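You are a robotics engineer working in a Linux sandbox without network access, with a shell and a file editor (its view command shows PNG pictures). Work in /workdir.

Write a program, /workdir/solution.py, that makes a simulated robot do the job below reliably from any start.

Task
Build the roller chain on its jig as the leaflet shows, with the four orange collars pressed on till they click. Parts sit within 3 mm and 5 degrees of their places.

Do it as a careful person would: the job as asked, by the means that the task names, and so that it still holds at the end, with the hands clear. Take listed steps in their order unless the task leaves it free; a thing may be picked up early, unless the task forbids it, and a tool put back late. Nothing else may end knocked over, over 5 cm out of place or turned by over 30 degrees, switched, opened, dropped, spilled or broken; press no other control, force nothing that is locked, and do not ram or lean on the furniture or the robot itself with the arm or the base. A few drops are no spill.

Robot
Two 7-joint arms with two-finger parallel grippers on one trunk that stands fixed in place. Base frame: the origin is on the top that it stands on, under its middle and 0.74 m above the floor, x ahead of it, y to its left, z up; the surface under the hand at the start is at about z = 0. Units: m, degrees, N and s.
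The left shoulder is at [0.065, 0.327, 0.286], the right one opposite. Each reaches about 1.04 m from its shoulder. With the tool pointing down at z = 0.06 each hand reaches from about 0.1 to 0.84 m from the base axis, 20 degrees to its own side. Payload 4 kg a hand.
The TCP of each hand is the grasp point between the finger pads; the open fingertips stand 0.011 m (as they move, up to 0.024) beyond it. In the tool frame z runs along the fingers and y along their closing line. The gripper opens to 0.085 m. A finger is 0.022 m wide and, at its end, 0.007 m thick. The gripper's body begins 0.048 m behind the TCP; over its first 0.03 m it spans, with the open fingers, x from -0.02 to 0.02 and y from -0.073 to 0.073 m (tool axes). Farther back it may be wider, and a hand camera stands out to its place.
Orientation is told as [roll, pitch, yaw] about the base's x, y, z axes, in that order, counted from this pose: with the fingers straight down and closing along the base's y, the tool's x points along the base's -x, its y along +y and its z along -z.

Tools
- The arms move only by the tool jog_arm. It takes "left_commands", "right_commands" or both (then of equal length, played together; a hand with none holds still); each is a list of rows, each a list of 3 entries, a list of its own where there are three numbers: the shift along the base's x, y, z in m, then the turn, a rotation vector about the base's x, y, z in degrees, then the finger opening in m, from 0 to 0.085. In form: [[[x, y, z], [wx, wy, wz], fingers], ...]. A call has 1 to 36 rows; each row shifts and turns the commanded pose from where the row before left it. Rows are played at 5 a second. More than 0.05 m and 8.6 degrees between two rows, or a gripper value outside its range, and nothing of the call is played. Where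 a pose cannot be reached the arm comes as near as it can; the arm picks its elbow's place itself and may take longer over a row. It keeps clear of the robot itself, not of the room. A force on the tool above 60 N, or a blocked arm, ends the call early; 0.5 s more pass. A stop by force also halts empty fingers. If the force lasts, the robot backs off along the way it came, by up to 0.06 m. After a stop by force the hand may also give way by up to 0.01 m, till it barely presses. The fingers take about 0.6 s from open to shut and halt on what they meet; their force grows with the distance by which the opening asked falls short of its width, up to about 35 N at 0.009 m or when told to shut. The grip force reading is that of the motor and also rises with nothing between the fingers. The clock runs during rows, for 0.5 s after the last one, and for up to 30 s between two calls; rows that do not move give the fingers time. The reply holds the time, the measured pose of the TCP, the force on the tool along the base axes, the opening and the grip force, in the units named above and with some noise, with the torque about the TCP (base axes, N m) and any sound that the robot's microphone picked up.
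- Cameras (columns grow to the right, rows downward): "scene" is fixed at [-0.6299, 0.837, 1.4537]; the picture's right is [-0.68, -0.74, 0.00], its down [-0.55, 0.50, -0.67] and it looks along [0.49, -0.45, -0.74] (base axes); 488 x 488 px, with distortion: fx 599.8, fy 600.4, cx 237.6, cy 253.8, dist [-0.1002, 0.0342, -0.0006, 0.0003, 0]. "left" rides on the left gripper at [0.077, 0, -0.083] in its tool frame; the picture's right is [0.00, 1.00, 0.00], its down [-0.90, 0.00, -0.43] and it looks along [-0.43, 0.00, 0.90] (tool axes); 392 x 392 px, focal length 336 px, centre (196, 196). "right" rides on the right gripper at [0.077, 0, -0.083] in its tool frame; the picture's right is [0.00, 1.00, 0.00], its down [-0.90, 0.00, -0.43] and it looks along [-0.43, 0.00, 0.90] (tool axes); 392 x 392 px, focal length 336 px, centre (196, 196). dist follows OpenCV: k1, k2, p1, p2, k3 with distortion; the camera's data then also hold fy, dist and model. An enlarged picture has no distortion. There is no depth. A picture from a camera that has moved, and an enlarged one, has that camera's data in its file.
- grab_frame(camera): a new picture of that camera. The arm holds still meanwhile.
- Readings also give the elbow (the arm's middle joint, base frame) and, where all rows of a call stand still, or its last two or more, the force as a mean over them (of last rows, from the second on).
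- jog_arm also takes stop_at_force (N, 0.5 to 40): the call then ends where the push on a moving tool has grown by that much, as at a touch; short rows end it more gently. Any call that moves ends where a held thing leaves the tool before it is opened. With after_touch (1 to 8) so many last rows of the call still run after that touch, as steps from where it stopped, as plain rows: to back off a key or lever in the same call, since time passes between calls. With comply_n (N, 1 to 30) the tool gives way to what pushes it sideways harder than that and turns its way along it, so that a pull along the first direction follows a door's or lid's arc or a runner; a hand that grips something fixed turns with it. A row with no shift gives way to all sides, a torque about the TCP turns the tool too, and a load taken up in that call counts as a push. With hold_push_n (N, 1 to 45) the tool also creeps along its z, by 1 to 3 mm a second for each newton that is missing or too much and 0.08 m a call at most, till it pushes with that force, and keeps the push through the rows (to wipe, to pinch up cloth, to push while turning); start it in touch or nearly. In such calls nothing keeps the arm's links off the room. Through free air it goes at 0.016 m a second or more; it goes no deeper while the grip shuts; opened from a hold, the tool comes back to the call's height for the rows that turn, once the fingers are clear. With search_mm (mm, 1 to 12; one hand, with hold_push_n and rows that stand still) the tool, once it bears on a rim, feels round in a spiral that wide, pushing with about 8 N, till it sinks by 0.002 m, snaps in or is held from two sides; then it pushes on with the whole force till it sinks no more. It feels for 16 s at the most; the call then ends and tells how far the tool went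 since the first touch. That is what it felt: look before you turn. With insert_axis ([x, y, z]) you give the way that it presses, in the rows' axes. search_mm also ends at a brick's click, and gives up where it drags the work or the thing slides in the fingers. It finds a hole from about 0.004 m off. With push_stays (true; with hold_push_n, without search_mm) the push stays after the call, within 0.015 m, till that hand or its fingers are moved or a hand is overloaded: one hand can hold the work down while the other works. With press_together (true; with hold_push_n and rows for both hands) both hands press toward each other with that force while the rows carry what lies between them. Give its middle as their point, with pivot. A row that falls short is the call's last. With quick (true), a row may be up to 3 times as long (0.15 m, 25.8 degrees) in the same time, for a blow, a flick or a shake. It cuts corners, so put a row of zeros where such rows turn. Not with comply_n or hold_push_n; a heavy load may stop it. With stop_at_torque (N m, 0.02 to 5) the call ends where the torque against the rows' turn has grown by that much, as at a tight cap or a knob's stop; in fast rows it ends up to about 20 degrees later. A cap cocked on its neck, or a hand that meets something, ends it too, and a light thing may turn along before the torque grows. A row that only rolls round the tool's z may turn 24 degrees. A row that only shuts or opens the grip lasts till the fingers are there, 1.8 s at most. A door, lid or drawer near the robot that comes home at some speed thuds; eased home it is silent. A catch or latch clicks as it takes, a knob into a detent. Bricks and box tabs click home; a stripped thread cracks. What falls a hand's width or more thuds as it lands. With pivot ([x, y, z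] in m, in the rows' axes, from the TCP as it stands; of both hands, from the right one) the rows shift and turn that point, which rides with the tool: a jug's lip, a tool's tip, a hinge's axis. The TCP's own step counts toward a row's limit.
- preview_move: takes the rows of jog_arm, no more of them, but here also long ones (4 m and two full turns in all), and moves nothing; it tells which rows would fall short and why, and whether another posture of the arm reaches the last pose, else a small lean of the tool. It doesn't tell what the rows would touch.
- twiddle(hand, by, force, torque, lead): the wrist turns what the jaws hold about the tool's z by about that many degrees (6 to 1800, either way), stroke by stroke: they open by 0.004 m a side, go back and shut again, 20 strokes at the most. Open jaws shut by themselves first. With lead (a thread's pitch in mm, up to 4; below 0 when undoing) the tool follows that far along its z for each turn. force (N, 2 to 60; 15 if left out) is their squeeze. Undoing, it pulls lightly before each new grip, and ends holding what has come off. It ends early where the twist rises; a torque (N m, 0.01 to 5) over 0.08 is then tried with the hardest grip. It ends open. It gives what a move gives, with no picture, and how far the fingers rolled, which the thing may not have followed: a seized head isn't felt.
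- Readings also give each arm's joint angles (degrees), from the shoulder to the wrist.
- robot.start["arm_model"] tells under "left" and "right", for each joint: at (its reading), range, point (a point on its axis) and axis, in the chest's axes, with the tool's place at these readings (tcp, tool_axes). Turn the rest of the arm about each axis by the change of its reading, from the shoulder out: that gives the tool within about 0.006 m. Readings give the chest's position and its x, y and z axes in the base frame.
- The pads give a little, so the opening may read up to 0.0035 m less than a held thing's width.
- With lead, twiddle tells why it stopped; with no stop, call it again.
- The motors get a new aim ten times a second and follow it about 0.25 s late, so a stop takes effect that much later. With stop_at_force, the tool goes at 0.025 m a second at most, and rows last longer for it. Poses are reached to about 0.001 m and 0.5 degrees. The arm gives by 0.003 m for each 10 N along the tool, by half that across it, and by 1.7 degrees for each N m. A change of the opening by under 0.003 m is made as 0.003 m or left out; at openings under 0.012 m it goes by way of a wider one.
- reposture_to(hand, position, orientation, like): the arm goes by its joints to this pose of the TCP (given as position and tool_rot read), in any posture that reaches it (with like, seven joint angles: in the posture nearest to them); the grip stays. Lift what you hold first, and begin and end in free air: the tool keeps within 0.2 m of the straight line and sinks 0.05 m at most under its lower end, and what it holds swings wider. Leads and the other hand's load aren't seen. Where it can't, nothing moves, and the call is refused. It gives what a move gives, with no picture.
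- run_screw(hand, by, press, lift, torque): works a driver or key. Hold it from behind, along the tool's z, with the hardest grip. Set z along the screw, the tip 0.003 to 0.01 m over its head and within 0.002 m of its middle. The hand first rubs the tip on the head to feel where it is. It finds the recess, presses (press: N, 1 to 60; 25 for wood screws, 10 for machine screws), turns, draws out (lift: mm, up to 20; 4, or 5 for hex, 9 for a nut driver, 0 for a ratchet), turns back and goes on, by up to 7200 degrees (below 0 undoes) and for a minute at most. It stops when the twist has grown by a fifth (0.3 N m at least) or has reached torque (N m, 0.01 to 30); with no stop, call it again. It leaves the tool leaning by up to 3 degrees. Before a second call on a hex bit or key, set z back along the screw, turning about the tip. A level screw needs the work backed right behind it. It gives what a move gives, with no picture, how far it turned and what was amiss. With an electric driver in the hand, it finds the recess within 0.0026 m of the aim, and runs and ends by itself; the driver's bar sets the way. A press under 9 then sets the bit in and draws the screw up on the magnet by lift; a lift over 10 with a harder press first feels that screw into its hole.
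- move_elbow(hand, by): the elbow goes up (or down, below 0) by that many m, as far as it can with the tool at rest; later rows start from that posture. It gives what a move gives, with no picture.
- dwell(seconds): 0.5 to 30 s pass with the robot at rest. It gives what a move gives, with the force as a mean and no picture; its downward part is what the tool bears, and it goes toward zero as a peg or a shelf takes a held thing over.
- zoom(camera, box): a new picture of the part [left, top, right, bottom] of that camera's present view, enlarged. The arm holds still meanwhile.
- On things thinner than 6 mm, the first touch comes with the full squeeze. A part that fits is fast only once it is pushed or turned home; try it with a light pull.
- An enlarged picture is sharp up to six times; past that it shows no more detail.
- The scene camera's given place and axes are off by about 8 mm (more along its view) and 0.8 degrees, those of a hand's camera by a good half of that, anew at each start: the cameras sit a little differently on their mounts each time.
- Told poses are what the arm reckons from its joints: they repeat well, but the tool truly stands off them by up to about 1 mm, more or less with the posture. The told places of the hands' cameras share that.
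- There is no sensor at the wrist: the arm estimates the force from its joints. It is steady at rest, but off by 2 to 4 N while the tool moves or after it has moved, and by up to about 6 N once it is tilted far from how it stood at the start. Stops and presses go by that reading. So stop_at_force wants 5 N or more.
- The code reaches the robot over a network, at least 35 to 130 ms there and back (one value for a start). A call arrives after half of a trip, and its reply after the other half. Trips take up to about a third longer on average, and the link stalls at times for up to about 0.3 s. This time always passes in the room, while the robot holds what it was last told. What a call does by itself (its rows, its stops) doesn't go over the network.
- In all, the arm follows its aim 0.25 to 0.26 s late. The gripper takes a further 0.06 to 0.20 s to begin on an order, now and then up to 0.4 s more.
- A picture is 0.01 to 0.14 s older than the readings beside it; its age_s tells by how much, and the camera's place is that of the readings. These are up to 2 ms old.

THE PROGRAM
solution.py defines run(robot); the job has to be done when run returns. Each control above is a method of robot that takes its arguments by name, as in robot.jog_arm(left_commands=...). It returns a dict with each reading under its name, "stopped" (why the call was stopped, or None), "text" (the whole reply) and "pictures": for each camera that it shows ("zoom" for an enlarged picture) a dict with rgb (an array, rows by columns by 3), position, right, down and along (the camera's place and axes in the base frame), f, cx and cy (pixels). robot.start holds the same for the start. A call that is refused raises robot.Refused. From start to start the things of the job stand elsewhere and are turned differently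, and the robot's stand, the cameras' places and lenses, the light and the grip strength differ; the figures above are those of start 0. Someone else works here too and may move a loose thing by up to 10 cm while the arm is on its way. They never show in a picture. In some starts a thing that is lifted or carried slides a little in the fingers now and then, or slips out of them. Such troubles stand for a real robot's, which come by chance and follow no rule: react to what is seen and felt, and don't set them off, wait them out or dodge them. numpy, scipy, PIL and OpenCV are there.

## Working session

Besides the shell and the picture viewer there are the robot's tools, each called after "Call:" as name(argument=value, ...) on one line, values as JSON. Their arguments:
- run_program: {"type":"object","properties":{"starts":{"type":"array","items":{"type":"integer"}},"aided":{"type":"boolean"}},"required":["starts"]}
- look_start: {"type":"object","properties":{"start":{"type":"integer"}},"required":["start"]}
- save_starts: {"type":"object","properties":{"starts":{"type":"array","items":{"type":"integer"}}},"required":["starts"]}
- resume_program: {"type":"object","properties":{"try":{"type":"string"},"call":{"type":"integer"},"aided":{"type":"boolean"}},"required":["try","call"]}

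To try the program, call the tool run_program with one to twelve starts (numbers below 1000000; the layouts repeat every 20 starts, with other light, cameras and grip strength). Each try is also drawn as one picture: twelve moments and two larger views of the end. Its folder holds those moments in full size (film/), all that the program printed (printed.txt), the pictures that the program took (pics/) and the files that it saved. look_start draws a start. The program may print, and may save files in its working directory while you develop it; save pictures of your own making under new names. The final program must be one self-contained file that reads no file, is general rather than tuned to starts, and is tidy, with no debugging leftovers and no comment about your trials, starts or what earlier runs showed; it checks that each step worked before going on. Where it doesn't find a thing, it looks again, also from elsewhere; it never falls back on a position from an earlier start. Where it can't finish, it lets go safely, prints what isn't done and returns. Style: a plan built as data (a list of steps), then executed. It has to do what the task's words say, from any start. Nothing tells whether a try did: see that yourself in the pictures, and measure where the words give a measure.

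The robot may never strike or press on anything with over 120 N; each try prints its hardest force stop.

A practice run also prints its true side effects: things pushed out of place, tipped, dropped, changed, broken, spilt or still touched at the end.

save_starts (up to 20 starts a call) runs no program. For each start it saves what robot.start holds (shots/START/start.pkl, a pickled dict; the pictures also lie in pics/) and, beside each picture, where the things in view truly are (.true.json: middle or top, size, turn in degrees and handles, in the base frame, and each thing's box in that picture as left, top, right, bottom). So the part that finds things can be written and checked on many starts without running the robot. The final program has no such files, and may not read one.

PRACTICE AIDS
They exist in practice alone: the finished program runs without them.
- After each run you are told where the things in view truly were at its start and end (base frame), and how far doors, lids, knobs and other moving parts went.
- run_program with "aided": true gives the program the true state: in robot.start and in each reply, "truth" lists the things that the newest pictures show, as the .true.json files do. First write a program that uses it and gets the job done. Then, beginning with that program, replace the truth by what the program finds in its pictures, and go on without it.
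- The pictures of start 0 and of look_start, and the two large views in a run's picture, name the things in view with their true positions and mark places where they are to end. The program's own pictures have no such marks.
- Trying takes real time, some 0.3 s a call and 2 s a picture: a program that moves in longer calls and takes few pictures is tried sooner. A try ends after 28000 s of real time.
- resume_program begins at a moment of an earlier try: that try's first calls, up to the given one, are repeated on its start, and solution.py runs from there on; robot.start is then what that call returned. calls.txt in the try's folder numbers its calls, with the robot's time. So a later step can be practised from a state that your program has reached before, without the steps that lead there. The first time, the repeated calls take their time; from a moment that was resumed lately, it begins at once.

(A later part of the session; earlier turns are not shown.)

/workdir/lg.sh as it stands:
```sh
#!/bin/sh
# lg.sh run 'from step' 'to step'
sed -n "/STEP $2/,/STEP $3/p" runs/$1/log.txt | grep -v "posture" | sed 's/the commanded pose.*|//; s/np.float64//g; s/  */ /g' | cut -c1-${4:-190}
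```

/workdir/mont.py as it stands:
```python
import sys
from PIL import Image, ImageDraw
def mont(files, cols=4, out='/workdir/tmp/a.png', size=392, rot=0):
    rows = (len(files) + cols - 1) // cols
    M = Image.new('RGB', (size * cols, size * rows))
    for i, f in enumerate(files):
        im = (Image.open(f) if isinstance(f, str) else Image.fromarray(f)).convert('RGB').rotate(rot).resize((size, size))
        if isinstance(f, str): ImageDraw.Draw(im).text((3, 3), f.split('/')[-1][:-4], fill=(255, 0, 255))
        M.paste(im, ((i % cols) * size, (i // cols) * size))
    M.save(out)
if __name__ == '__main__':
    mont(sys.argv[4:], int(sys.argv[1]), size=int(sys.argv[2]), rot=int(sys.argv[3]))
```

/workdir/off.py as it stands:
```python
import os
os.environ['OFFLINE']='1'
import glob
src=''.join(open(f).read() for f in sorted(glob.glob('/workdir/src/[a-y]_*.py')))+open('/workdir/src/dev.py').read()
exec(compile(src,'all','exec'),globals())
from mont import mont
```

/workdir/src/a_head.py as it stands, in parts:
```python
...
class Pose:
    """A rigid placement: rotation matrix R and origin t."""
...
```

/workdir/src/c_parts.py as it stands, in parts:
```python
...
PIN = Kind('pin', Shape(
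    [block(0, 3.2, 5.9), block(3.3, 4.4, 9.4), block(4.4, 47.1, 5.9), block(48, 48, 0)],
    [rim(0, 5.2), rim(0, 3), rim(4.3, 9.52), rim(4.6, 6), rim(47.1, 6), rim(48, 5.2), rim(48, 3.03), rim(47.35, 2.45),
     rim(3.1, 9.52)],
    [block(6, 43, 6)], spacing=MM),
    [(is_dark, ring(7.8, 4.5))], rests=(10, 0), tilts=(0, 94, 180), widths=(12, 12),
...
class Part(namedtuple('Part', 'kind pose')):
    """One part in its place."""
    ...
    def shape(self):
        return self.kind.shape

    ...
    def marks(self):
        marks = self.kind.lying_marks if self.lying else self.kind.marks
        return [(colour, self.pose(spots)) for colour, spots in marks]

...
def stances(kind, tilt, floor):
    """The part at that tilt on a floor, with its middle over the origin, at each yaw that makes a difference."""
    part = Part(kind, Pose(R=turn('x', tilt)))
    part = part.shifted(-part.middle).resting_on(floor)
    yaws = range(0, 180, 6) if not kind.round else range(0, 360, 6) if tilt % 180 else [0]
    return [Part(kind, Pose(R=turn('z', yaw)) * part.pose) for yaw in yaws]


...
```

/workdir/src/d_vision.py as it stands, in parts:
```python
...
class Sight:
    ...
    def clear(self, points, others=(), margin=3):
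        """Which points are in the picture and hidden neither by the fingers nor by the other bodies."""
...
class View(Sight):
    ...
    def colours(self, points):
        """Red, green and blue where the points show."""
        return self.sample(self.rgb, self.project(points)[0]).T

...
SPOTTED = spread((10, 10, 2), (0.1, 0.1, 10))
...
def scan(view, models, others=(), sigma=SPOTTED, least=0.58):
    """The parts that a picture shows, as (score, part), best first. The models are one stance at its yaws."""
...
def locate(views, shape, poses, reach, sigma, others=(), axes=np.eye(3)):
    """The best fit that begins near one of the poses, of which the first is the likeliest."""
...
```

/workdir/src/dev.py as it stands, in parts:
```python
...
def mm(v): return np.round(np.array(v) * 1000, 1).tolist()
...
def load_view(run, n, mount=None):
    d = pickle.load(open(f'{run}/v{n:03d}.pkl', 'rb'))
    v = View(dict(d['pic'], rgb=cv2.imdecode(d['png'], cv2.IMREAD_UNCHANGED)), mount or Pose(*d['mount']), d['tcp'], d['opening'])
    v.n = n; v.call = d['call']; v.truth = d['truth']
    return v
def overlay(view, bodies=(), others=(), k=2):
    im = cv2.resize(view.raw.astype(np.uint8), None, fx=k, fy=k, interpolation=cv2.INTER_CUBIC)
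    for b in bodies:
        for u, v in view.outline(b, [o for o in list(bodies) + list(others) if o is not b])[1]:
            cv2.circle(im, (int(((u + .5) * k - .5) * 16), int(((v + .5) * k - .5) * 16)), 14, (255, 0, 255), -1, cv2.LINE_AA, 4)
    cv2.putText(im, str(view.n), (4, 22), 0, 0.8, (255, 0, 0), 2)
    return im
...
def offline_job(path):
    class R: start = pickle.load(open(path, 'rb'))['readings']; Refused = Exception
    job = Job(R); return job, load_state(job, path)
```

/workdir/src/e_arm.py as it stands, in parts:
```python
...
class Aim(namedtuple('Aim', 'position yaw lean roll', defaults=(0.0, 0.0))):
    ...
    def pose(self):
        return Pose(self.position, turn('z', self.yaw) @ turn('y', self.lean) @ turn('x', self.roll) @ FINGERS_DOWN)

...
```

View /workdir/runs/022_start48/film.png

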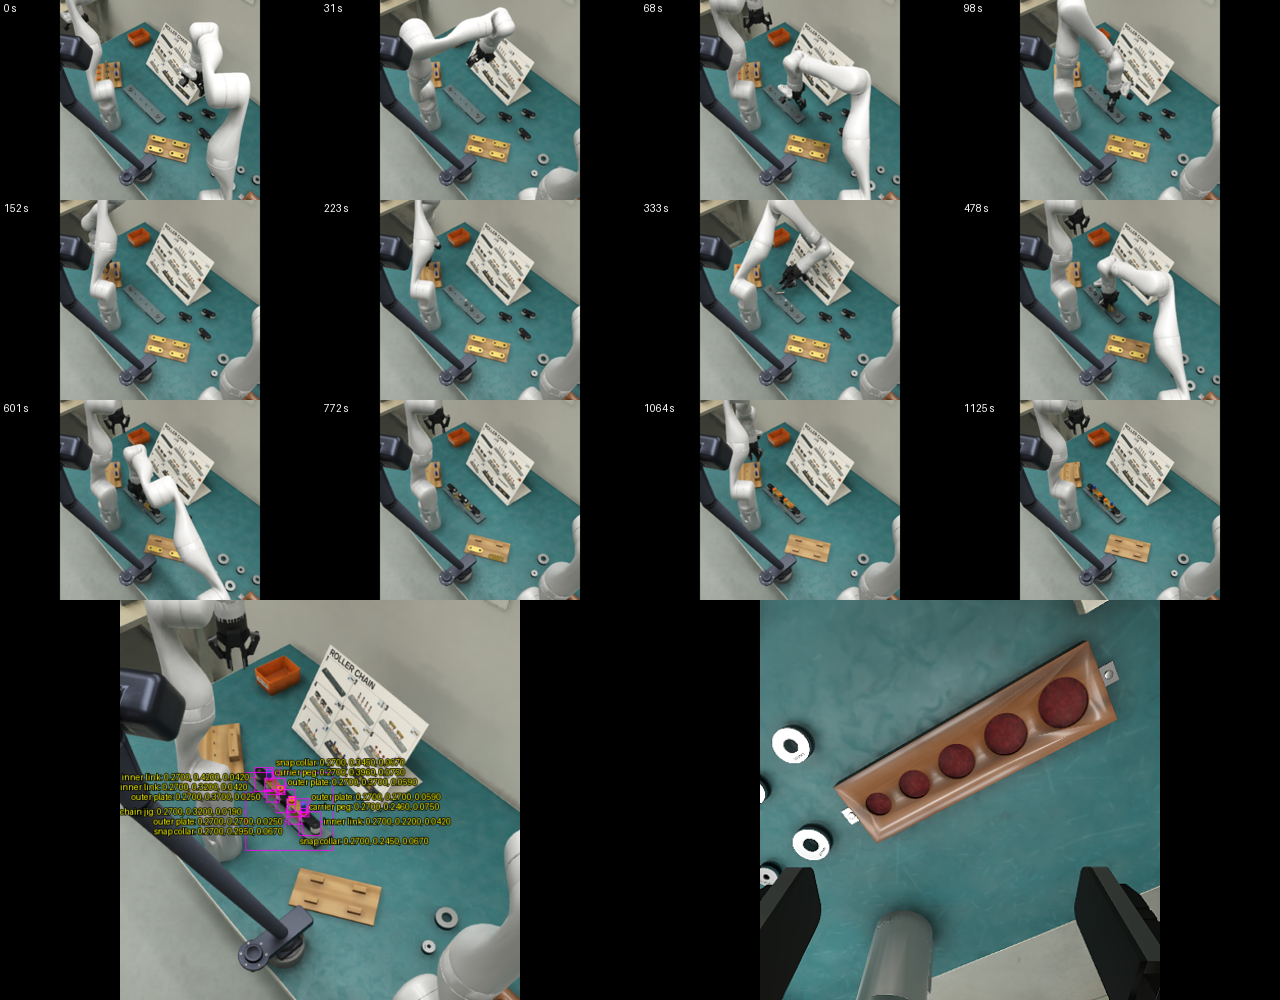

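```bash
cd /workdir; sed -n '1,/STEP pin 2/p' runs/022_start40/log.txt | grep -v posture | sed 's/np.float64//g; s/  */ /g' | cut -c1-200
```

```text
[c20 v12 33.6] STRAIGHTEN [-80.6, -19.4, -92.8, 99.0, 5.4, 85.2, -101.9]
[c27 v16 43.2] jig [269.4, 125.5, 0.0] -89.27720149027361 stand [535.0, 85.0, 0.0] 2.792702365713282
[c30 v16 55.7] ELBOW <[271.4, 25.2, 219.4] y90.6 l19.9 r0.1> [-111. -32. -169. 83. 4. 82. -150.] [0.122, -0.114, 0.642]
[c32 v17 56.9] STRAIGHTEN [-110.5, -32.1, -168.8, 83.1, 4.3, 82.5, -149.7]
[c40 v19 80.3] ELBOW <[269.9, 25.8, 104.4] y-119.3 l-0.1 r0.1> [ 44. 32. -22. 109. 17. 42. -15.] [0.223, -0.1819, 0.6451]
[c48 v22 91.6] ELBOW <[270.1, 26.2, 104.4] y0.6 l-0.1 r-0.1> [ 47. 31. -17. 109. 13. 42. 109.] [0.211, -0.176, 0.6469]
[c54 v25 100.7] mount right [2.0, 6.5, -2.9] [-0.1038 -0.0894 -0.1244] jig [270.3, 120.2, 0.3] -90.03 [0.94 0.95 0.92 0.91 0.91 0.83 0.84 0.92 0.92]
[c56 v25 109.4] ELBOW <[330.3, -580.6, 340.0] y149.9 l-0.1 r0.1> [ 84. -13. 117. 93. 12. 81. 2.] [0.0651, -0.4202, 0.6971]
[c77 v35 151.8] mount left [3.1, 0.0, -1.4] [-0.3181 0.0924 0.3717] jig [270.0, 120.2, 0.2] -89.97 [0.72 0.81 0.85 0.93 0.76 0.81 0.92 0.93 0.88 0.85]
[c77 v35 151.8] found outer plate [214.4, -152.9, 19.5] 90 0.88 
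[c77 v35 151.8] found outer plate [215.9, -265.2, 20.4] 91 0.86 
[c77 v35 151.8] found outer plate [156.0, -265.9, 19.8] 91 0.84 
[c77 v35 151.8] found outer plate [154.7, -154.0, 20.1] 91 0.82 
[c77 v35 151.8] found pin [413.4, 405.2, 9.1] -1 0.81 
[c77 v35 151.8] found inner link [419.4, -161.3, -0.6] 53 0.8 
[c77 v35 151.8] found inner link [311.5, -246.2, 0.0] 94 0.79 
[c77 v35 151.8] found collar [362.8, 349.5, 9.4] 0 0.78 
[c77 v35 151.8] found peg [474.2, 401.6, 12.2] 0 0.77 
[c77 v35 151.8] found pin [404.0, 510.2, 9.4] 1 0.77 
[c77 v35 151.8] found inner link [446.5, -1.4, -0.7] 63 0.76 
[c77 v35 151.8] found pin [408.8, 457.1, 9.2] -3 0.76 
[c77 v35 151.8] found peg [467.9, 472.7, 12.4] -1 0.74 
[c77 v35 151.8] found collar [358.2, 401.1, 9.6] 0 0.74 
[c77 v35 151.8] found collar [353.5, 453.1, 9.8] 0 0.73 
[c77 v35 151.8] found collar [348.8, 505.0, 9.8] 0 0.7 
[c77 v35 151.8] STEP pin 1 62
[c82 v39 186.5] search pin [] 181
[c84 v39 223.6] ELBOW <[330.4, 580.4, 340.9] y-119.8 l0.0 r0.2> [ 87. -11. 123. 93. 10. 81. -25.] [0.0709, 0.4089, 0.6992]
[c85 v39 224.8] STRAIGHTEN [83.6, -13.1, 117.0, 93.1, 11.8, 81.1, 2.1]
[c92 v43 237.3] search pin [([275.6, 225.5, 72.8], 5), ([305.6, -202.8, 57.4], 91), ([558.1, 55.0, 49.8], 95), ([546.9, 37.3, 54.7], 95)] 321
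[c94 v44 270.5] identify [275.6, 225.5, 72.8] [((0.45), 77, [290.2, 243.4, 71.0]), ((0.45), 77, [290.2, 243.3, 71.6]), ((0.43), 77, [291.4, 246.4, 57.8])]
[c96 v45 302.8] triangulate 0.24 [290.2, 243.2, 71.9] 77 foot 58.2 
[c98 v46 310.6] identify [305.6, -202.8, 57.4] [((0.25), 159, [302.7, -211.6, 39.6]), ((0.25), 160, [303.3, -211.8, 45.7]), ((0.19), 108, [319.0, -225.3, 31.0])]
[c100 v47 343.8] identify [558.1, 55.0, 49.8] [((0.43), 81, [553.1, 35.8, 26.6]), ((0.41), 90, [578.5, 48.8, 18.1]), ((0.39), 79, [555.1, 34.4, 20.6])]
[c102 v48 375.5] triangulate 0.34 [578.4, 48.3, 18.2] 91 foot 9.2 
[c107 v52 381.7] search pin [([423.8, -128.5, 67.6], 5), ([435.1, -142.6, 38.8], 1), ([399.0, -116.1, 65.2], 95), ([459.8, -156.4, 13.6], 92)] 573
[c109 v53 415.0] identify [423.8, -128.5, 67.6] [((0.3), 150, [433.7, -152.8, 29.8]), ((0.29), 26, [432.6, -152.2, 31.6]), ((0.28), 152, [433.4, -151.7, 29.7])]
[c111 v54 446.5] identify [435.1, -142.6, 38.8] [((0.35), 131, [429.3, -157.6, 31.4]), ((0.34), 110, [425.3, -148.2, 29.3]), ((0.32), 25, [432.6, -153.5, 35.0])]
[c113 v55 478.3] identify [399.0, -116.1, 65.2] [((0.26), 94, [403.7, -124.7, 15.7]), ((0.25), 160, [422.3, -138.8, 28.5]), ((0.24), 94, [402.9, -124.2, 26.8])]
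[c118 v59 511.0] search pin [([304.1, -214.3, 36.1], 179), ([398.3, -180.5, 23.6], 1), ([337.7, -379.3, 88.0], 9)] 807
[c120 v60 544.0] identify [304.1, -214.3, 36.1] [((0.34), 128, [303.6, -237.3, 36.5]), ((0.33), 132, [314.5, -236.6, 30.1]), ((0.32), 140, [315.8, -234.9, 24.9])]
[c122 v61 575.4] identify [398.3, -180.5, 23.6] [((0.34), 132, [416.8, -175.6, 30.4]), ((0.33), 26, [405.5, -172.7, 38.9]), ((0.32), 135, [416.4, -174.1, 24.9])]
[c124 v62 607.7] identify [337.7, -379.3, 88.0] [((0.48), 173, [349.5, -403.4, 52.4]), ((0.48), 173, [349.7, -403.4, 52.4]), ((0.47), 169, [351.1, -404.2, 52.5])]
[c126 v63 639.5] triangulate 0.29 [349.7, -403.4, 52.5] 173 foot 28.9 
[c131 v67 646.4] search pin [([565.4, -124.1, 19.1], 98), ([444.3, -134.9, 70.3], 179), ([563.9, -90.0, 38.8], 92), ([580.6, -71.2, 44.1], 84)] 1011
[c133 v68 679.3] identify [565.4, -124.1, 19.1] [((0.51), 90, [551.2, -97.5, 16.9]), ((0.48), 90, [551.7, -110.5, 17.4]), ((0.39), 85, [551.3, -106.7, 11.3])]
[c133 v68 679.3] route 5 faults 0.0 15.1 [<[565.4, -157.9, 121.1] y-90.0 l25.5 r0.0>, <[300.0, -157.9, 121.1] y-90.0 l25.5 r0.0>, <[546.8, -79.9, 124.3] y-120.0 l25.5 r0.0>]
[c135 v69 713.1] triangulate 0.43 [551.2, -96.9, 15.4] 92 foot 6.6 
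[c137 v70 718.7] identify [444.3, -134.9, 70.3] [((0.39), 147, [447.8, -135.8, 65.6]), ((0.32), 30, [431.7, -153.0, 39.5]), ((0.29), 147, [431.8, -153.3, 28.0])]
[c139 v71 748.6] identify [563.9, -90.0, 38.8] [((0.54), 83, [551.7, -98.5, 13.4]), ((0.53), 83, [551.7, -98.3, 12.6]), ((0.51), 87, [551.8, -98.0, 15.5])]
[c141 v72 780.4] triangulate 0.42 [551.8, -98.1, 16.1] 84 foot 4.6 
[c142 v72 788.2] STRAIGHTEN [86.7, -11.5, 122.6, 93.1, 9.7, 80.7, -25.3]
[c149 v76 799.6] search pin [([419.0, 355.2, 27.7], 0), ([297.8, 256.8, 51.3], 95), ([554.3, 212.8, 52.6], 93)] 1228
[c149 v76 799.6] STRAIGHTEN [-81.2, -20.5, -92.2, 98.8, 4.6, 85.4, -100.9]
[c153 v77 839.9] identify [419.0, 355.2, 27.7] [((0.89), 0, [417.0, 354.1, 32.8]), ((0.89), 0, [417.0, 354.1, 32.8]), ((0.37), 170, [413.1, 355.9, 34.4])]
[c155 v78 852.9] triangulate 0.86 [416.9, 354.1, 34.2] 0 foot 10.2 
[c155 v78 852.9] grasp 8.4 left <[404.2, 510.7, 53.4] y-120.0 l-3.0 r0.0> tilt 0 [0.0, 0.0, 34.0] 12.0 34.0 1244
[c157 v79 860.3] pinpoint [403.1, 509.2, 9.7] 0.5 0.88 
[c159 v80 862.0] pinpoint [403.3, 509.3, 10.0] 0.7 0.88 
[c160 v80 866.0] at [0.1, 0.4, 0.3] None
[c161 v80 867.7] gripped 12.1 37.0 [-1.9, -0.6, 0.9]
[c162 v80 869.9] seating 6.7 <[270.9, 195.1, 62.3] y163.7 l-2.8 r-0.1>
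[c164 v81 874.2] held 0.79 187 moved [0.1, -0.2, 0.5] [ 0.2 0.4 -0. ] blend 0.4 
[c165 v82 874.2] support spike 1 0.89 61 [-75.0, -0.1, 35.2] 0.0
[c167 v83 877.0] held 0.82 187 moved [0.0, 0.0, -0.0] [ 0. -0.1 -0. ] blend 0.5 
[c168 v83 879.1] start [-0.6, 0.1, 21.3] [-0.7, -1.5, 0.3]
[c169 v83 882.9] end [-0.4, 0.4, 0.7] [-1.9, -0.7, 1.0] [0.2, -0.29, 0.08] 12.1 False
[c173 v84 887.8] inspect 0.85 254 [0.0, -0.0, 0.0] 0.1 -0.0 
[c173 v84 887.8] STEP pin 2 1245
```

```bash
cd /workdir; ./lg.sh 022_start48 'upper plate 1-2' 'collar 1'
```

```text
[c280 v100 664.2] STEP upper plate 1-2 276
[c280 v100 664.2] grasp 19.4 right <[190.6, -40.4, 40.4] y122.9 l0.0 r0.0> tilt 0 [0.0, 0.0, 2.0] 28.0 44.0 279
[c283 v101 674.9] pinpoint [189.9, -41.7, 19.2] 122.9 0.94 
[c285 v102 676.8] pinpoint [190.2, -41.9, 19.2] 122.9 0.92 
[c286 v102 679.5] at [-0.5, -0.3, 0.2] None
[c287 v102 681.0] gripped 28.1 39.1 [0.9, 0.2, 0.9]
[c288 v102 683.1] > jog_arm stopped in row 8 (right hand): the held thing left the tool; [189.7, -42.4, 68.6]
[c288 v102 683.1] RETRY upper plate 1-2 the right arm was stopped: stopped in row 8 (right hand): the held thing left the tool; the commanded pose is now the measured one
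[c296 v106 695.0] search outer plate [([109.2, 51.2, 17.2], 0), ([95.3, 60.1, 16.3], 1), ([117.5, 33.4, 17.3], 1), ([124.0, 16.2, 12.2], 3)] 287
[c298 v106 706.8] ELBOW <[138.0, 34.8, 119.5] y-30.1 l25.8 r-0.1> [ 46. 27. -14. 121. -33. 38. 119.] [0.1959, -0.1951, 0.6601]
[c300 v107 708.0] identify [109.2, 51.2, 17.2] [((0.0), 4, [128.5, 51.6, 21.5]), ((0.0), 4, [128.5, 51.7, 21.5])]
[c302 v108 711.6] identify [95.3, 60.1, 16.3] [((0.4), 21, [116.7, 49.7, 13.6]), ((0.18), 3, [115.9, 49.5, -0.2])]
[c304 v109 715.2] identify [117.5, 33.4, 17.3] [((0.0), 1, [128.6, 51.5, 21.2]), ((0.0), 1, [128.6, 51.5, 21.1])]
[c309 v113 720.2] search outer plate [([178.1, -47.6, 13.1], 4)] 301
[c311 v114 731.1] identify [178.1, -47.6, 13.1] [((0.74), 37, [176.8, -49.0, 17.5]), ((0.52), 30, [176.6, -48.5, 17.9])]
[c313 v115 735.3] triangulate 0.6 [176.6, -48.7, 16.3] 36 foot 6.5 
[c313 v115 735.3] grasp 57.7 left <[135.3, 45.8, 37.9] y123.2 l-30.0 r0.0> tilt 0 [0.0, 0.0, 2.0] 28.0 44.0 354
[c316 v116 776.2] pinpoint [127.9, 51.6, 19.2] 123.1 0.9 
[c318 v117 778.1] pinpoint [127.5, 51.5, 19.6] 123.0 0.87 
[c319 v117 780.9] at [0.4, 0.2, -0.1] None
[c320 v117 782.5] gripped 28.1 38.8 [-3.0, -2.7, 1.9]
[c321 v117 784.7] seating 22.7 <[270.2, 261.4, 75.2] y90.7 l-30.1 r-0.2>
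[c323 v118 788.2] held 0.85 124 moved [0.1, -0.1, -0.2] [ 0.3 0.2 -0.7] blend 0.1 
[c324 v119 788.2] support pin 1 0.89 108 [-74.3, -0.4, 65.6] 0.1
[c324 v119 788.2] support pin 2 0.85 108 [-24.7, -0.8, 65.8] 0.2
[c326 v120 790.8] held 0.83 123 moved [-0.3, -0.0, 0.3] [ 0. -0.2 -0.1] blend 0.1 
[c327 v120 792.6] start [0.8, 0.3, 11.6] [-2.0, -1.7, 1.1]
[c328 v120 795.7] end [-0.1, -0.0, 0.3] [-1.9, -1.9, -0.3] [0.19, -0.23, -0.13] 28.1 False
[c332 v121 800.4] inspect 0.9 115 [0.0, -0.7, -0.2] 0.2 0.3 
[c332 v121 800.4] STEP upper plate 3-4 355
[c332 v121 800.4] grasp 115.0 left <[176.6, -48.7, 25.0] y32.6 l0.0 r0.0> tilt 36 [0.0, 0.0, 2.0] 77.5 85.0 360
[c334 v122 809.0] pinpoint [170.1, -54.2, 14.0] tilt 36 0.44 
[c336 v123 811.2] pinpoint [170.2, -53.7, 14.0] tilt 38 0.32 
[c336 v123 811.2] RETRY upper plate 3-4 the outer plate is not where it was
[c343 v127 817.0] search outer plate [([169.7, -54.0, 9.4], 5), ([180.6, -39.0, 14.0], 6), ([177.0, -19.2, 13.4], 4), ([163.2, -89.3, 6.4], 0)] 367
[c345 v127 826.6] ELBOW <[198.1, -37.2, 111.0] y30.0 l25.5 r0.0> [ 41. 31. -12. 114. -29. 43. 121.] [0.2272, 0.1909, 0.646]
[c347 v128 827.8] identify [169.7, -54.0, 9.4] [((0.96), 4, [169.5, -53.6, 9.1]), ((0.96), 4, [169.5, -53.6, 9.1])]
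[c349 v129 832.0] triangulate 0.92 [169.5, -53.6, 9.5] 1 foot 7.2 
[c349 v129 832.0] grasp 26.7 left <[168.3, -51.7, 33.5] y123.2 l-12.0 r0.0> tilt 1 [0.0, 0.0, 2.0] 28.0 44.0 376
[c351 v129 844.2] ELBOW <[167.9, -51.4, 96.7] y123.3 l-12.1 r-0.2> [ 86. 36. 21. 102. -17. 57. 1.] [0.084, 0.0799, 0.6231]
[c353 v130 845.4] pinpoint [169.6, -53.1, 7.1] 123.1 0.86 
[c355 v131 847.2] pinpoint [170.0, -53.6, 7.6] 123.2 0.83 
[c356 v131 849.1] > jog_arm stopped in row 6 (left hand): the force on the tool changed by as much as was asked; [167.8, -50.8, 43.1]
[c356 v131 849.1] RETRY upper plate 3-4 the fingers met something beside the outer plate
[c358 v131 853.4] grasp 30.9 left <[168.4, -51.3, 33.7] y123.2 l-12.0 r0.0> tilt 0 [0.0, 0.0, 2.0] 28.0 36.0 383
[c360 v132 861.1] pinpoint [169.7, -53.2, 7.0] 123.1 0.92 
[c362 v133 863.2] pinpoint [169.6, -53.3, 7.7] 123.2 0.81 
[c363 v133 865.0] > jog_arm stopped in row 6 (left hand): the force on the tool changed by as much as was asked; [167.9, -50.6, 44.2]
[c363 v133 865.0] RETRY upper plate 3-4 the fingers met something beside the outer plate
[c365 v133 869.3] grasp 41.5 left <[178.1, -66.7, 33.2] y123.0 l-9.0 r0.0> tilt 0 [-18.0, 0.0, 2.0] 28.0 44.0 392
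[c367 v134 879.6] pinpoint [170.0, -52.9, 6.7] 123.2 0.94 
[c369 v135 881.7] pinpoint [169.8, -53.5, 7.8] 123.1 0.83 
[c370 v135 883.7] > jog_arm stopped in row 6 (left hand): the force on the tool changed by as much as was asked; [177.6, -66.8, 42.0]
[c370 v135 883.7] RETRY upper plate 3-4 the fingers met something beside the outer plate
[c372 v135 888.0] grasp 44.4 left <[158.6, -36.4, 34.0] y123.0 l-18.0 r0.0> tilt 0 [18.0, 0.0, 2.0] 28.0 44.0 403
[c374 v136 900.2] pinpoint [170.0, -53.0, 7.2] 123.1 0.93 
[c376 v137 902.4] pinpoint [169.8, -53.3, 7.5] 123.0 0.81 
[c377 v137 904.9] at [-1.1, 1.6, -0.0] None
[c378 v137 906.5] gripped 28.1 38.9 [-3.6, 0.8, 2.8]
[c379 v137 908.7] seating 25.0 <[269.8, 348.1, 84.0] y-89.9 l-18.3 r0.0>
[c381 v138 914.5] held 0.91 128 moved [-0.2, 0.3, 0.6] [ 0.8 -0.5 0.6] blend 0.2 
[c382 v139 914.5] support pin 3 0.86 108 [24.2, 0.3, 65.7] 0.6
[c382 v139 914.5] support pin 4 0.92 108 [74.8, 0.4, 65.8] 0.5
[c384 v140 917.3] held 0.87 128 moved [-0.0, 0.0, 0.1] [ 0.2 -0.1 -0.1] blend 0.2 
[c385 v140 919.1] start [-0.2, 0.1, 11.9] [-0.6, 0.3, 0.5]
[c386 v140 922.3] end [0.1, -0.4, 0.8] [1.6, 0.0, 0.9] [0.12, 0.11, 0.06] 28.1 False
[c390 v141 927.0] inspect 0.94 115 [0.1, 0.0, -0.8] 0.3 -0.0 
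[c390 v141 927.0] STEP collar 1 404
```

```bash
cd /workdir; cat > t26.py <<'EOF'
from off import *
from PIL import Image
run='runs/022_start48'
ims=[overlay(load_view(run,n),k=1) for n in (102,103,104,105,113,114,127,128)]
Image.fromarray(np.vstack([np.hstack(ims[:4]),np.hstack(ims[4:])])).save('tmp/a.png')
run='runs/022_start40'
ims=[overlay(load_view(run,n),k=1) for n in range(8,16)]
Image.fromarray(np.vstack([np.hstack(ims[:4]),np.hstack(ims[4:])])).save('tmp/b.png')
EOF
python3 t26.py
```

```text
(no output)
```

View /workdir/tmp/a.png

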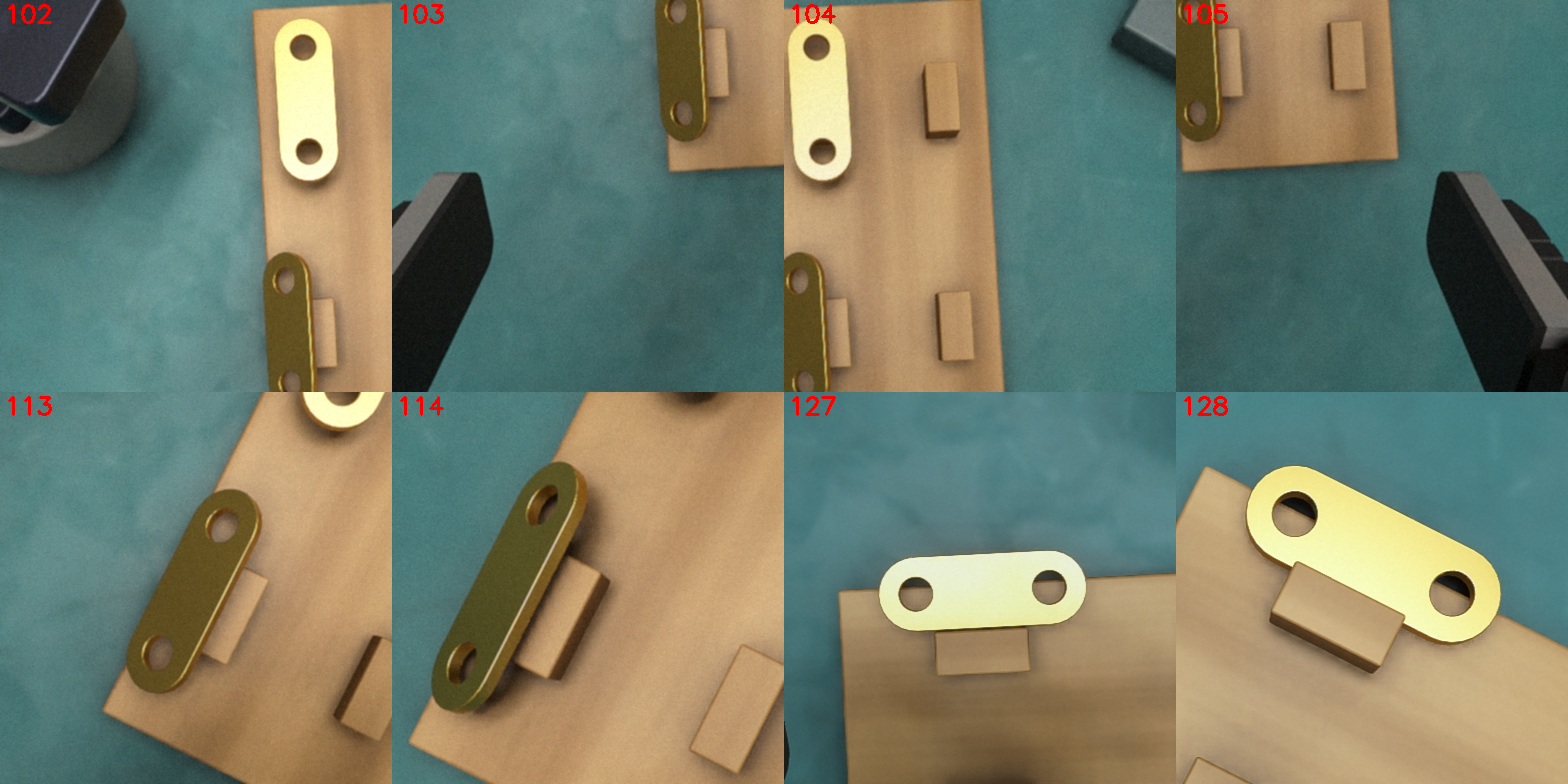

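View /workdir/tmp/b.png

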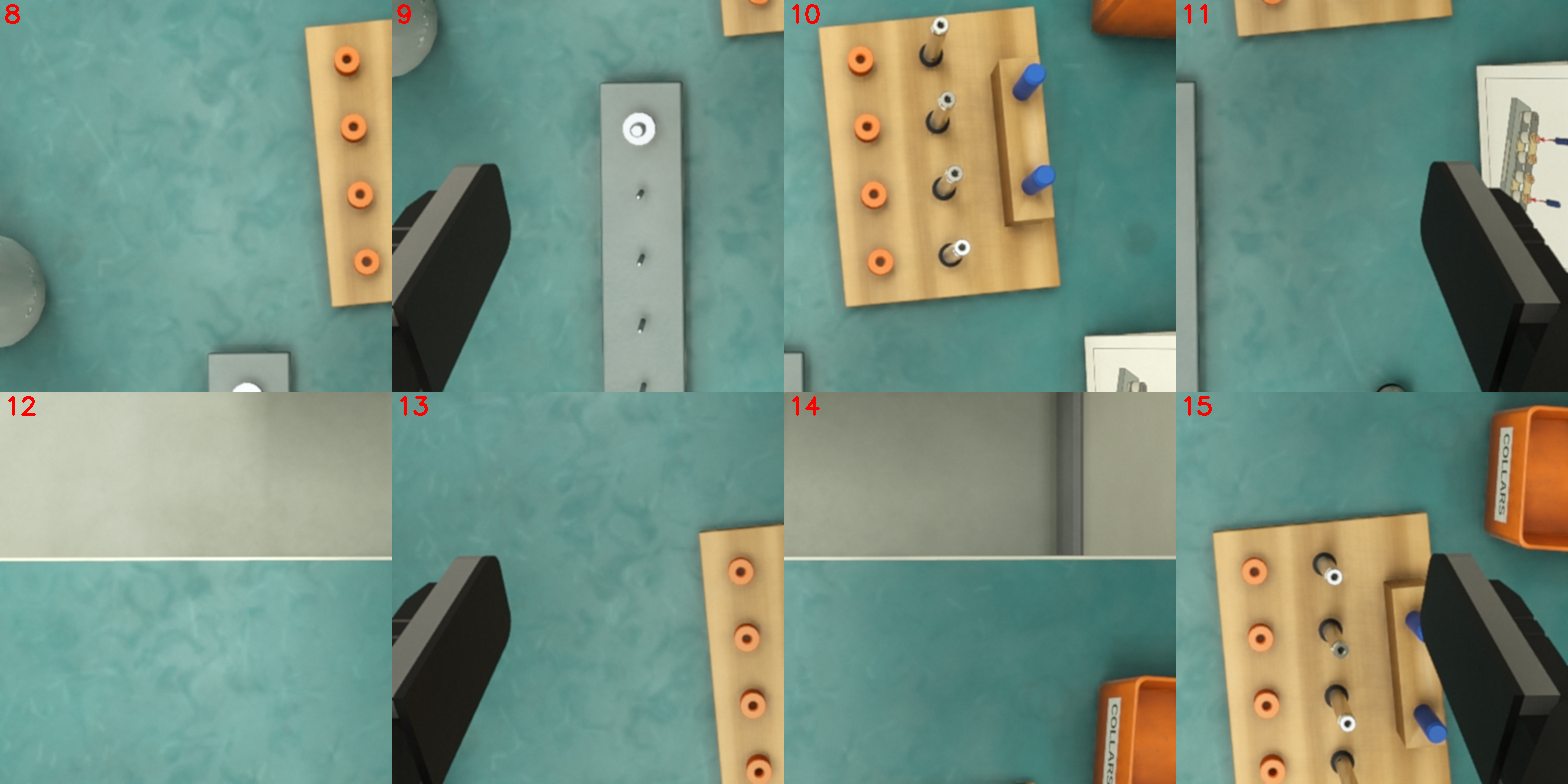

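```bash
cd /workdir; cat > t27.py <<'EOF'
from off import *
run='runs/022_start40'
job, idx = offline_job(run+'/state_77.pkl')
for n in (10,15):
    v=load_view(run,n,job.arms['left'].mount)
    for p in [(0.417,0.354),(0.412,0.406),(0.408,0.458),(0.403,0.509)]:
        fit=locate([v],PIN.shape,[Pose((*p,0.01))],0.006,SPOTTED)
        part=Part(PIN,fit.pose)
        col,spots=part.marks[0]
        c=v.colours(spots)
        print(n,p,round(fit.score,2),fit.count,len(PIN.shape.points),mm(fit.pose.t),col(*c).astype(int),v.clear(spots,[part]).astype(int)); print(c.round())
    print([(round(s,2),mm(p.pose.t)) for s,p in scan(v,stances(PIN,0,0.01))])
EOF
python3 t27.py
```

```text
10 (0.417, 0.354) 0.82 265 312 [419.8, 355.6, 0.2] [0 0 0 1 1 1 1 0] [0 0 1 1 1 1 1 1]
[[204. 204. 157.  74.  65.  65.  60.  66.]
 [199. 206. 135.  64.  59.  59.  52.  51.]
 [184. 202. 100.  48.  50.  49.  40.  31.]]
10 (0.412, 0.406) 0.78 262 312 [415.4, 409.1, -2.0] [0 0 0 0 1 1 1 1] [1 0 0 1 1 1 1 1]
[[131. 196. 185.  72.  60.  59.  51.  45.]
 [101. 185. 157.  61.  56.  55.  46.  37.]
 [ 58. 161. 112.  45.  48.  48.  37.  26.]]
10 (0.408, 0.458) 0.76 259 312 [409.9, 461.0, 1.8] [0 0 0 0 1 1 1 1] [1 0 0 1 1 1 1 1]
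[[ 91. 170. 174.  83.  62.  55.  47.  39.]
 [ 68. 132. 139.  68.  55.  51.  42.  31.]
 [ 38.  77.  89.  48.  45.  45.  34.  23.]]
10 (0.403, 0.509) 0.77 257 312 [404.7, 512.2, 5.2] [0 0 0 0 1 1 1 1] [1 0 0 1 1 1 1 1]
[[ 70. 155. 175.  95.  59.  51.  42.  34.]
 [ 52. 118. 137.  76.  52.  47.  38.  28.]
 [ 28.  64.  84.  51.  41.  41.  31.  19.]]
[(np.float64(0.77), [404.6, 512.1, 5.3]), (np.float64(0.75), [409.9, 461.0, 1.8])]
15 (0.417, 0.354) 0.91 133 312 [420.3, 346.5, -3.3] [0 1 1 1 1 0 0 0] [1 1 1 1 1 1 0 0]
[[ 68.  36.  37.  55.  70.  95. 167. 154.]
 [ 52.  29.  33.  52.  64.  79. 134. 116.]
 [ 33.  20.  28.  46.  54.  55.  84.  60.]]
15 (0.412, 0.406) 0.81 257 312 [414.7, 402.0, 1.9] [0 1 1 1 1 0 0 0] [1 1 1 1 1 1 0 0]
[[ 79.  32.  37.  57.  68.  98. 166. 151.]
 [ 60.  26.  33.  53.  63.  83. 129. 115.]
 [ 37.  18.  27.  47.  55.  62.  80.  62.]]
15 (0.408, 0.458) 0.77 259 312 [410.2, 454.5, 1.0] [0 1 1 1 1 0 0 0] [1 1 1 1 1 1 0 0]
[[ 80.  34.  33.  55.  70.  89. 168. 148.]
 [ 61.  27.  29.  51.  64.  77. 132. 118.]
 [ 36.  19.  23.  46.  55.  59.  83.  70.]]
15 (0.403, 0.509) 0.81 262 312 [405.8, 507.1, -0.5] [0 0 1 1 1 1 0 0] [0 1 1 1 1 1 0 0]
[[133.  46.  39.  56.  64.  70. 196. 230.]
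 [106.  37.  36.  53.  60.  61. 178. 232.]
 [ 65.  25.  28.  44.  51.  47. 152. 225.]]
[(np.float64(0.81), [414.4, 402.7, 3.5]), (np.float64(0.76), [409.8, 455.2, 3.1])]
```

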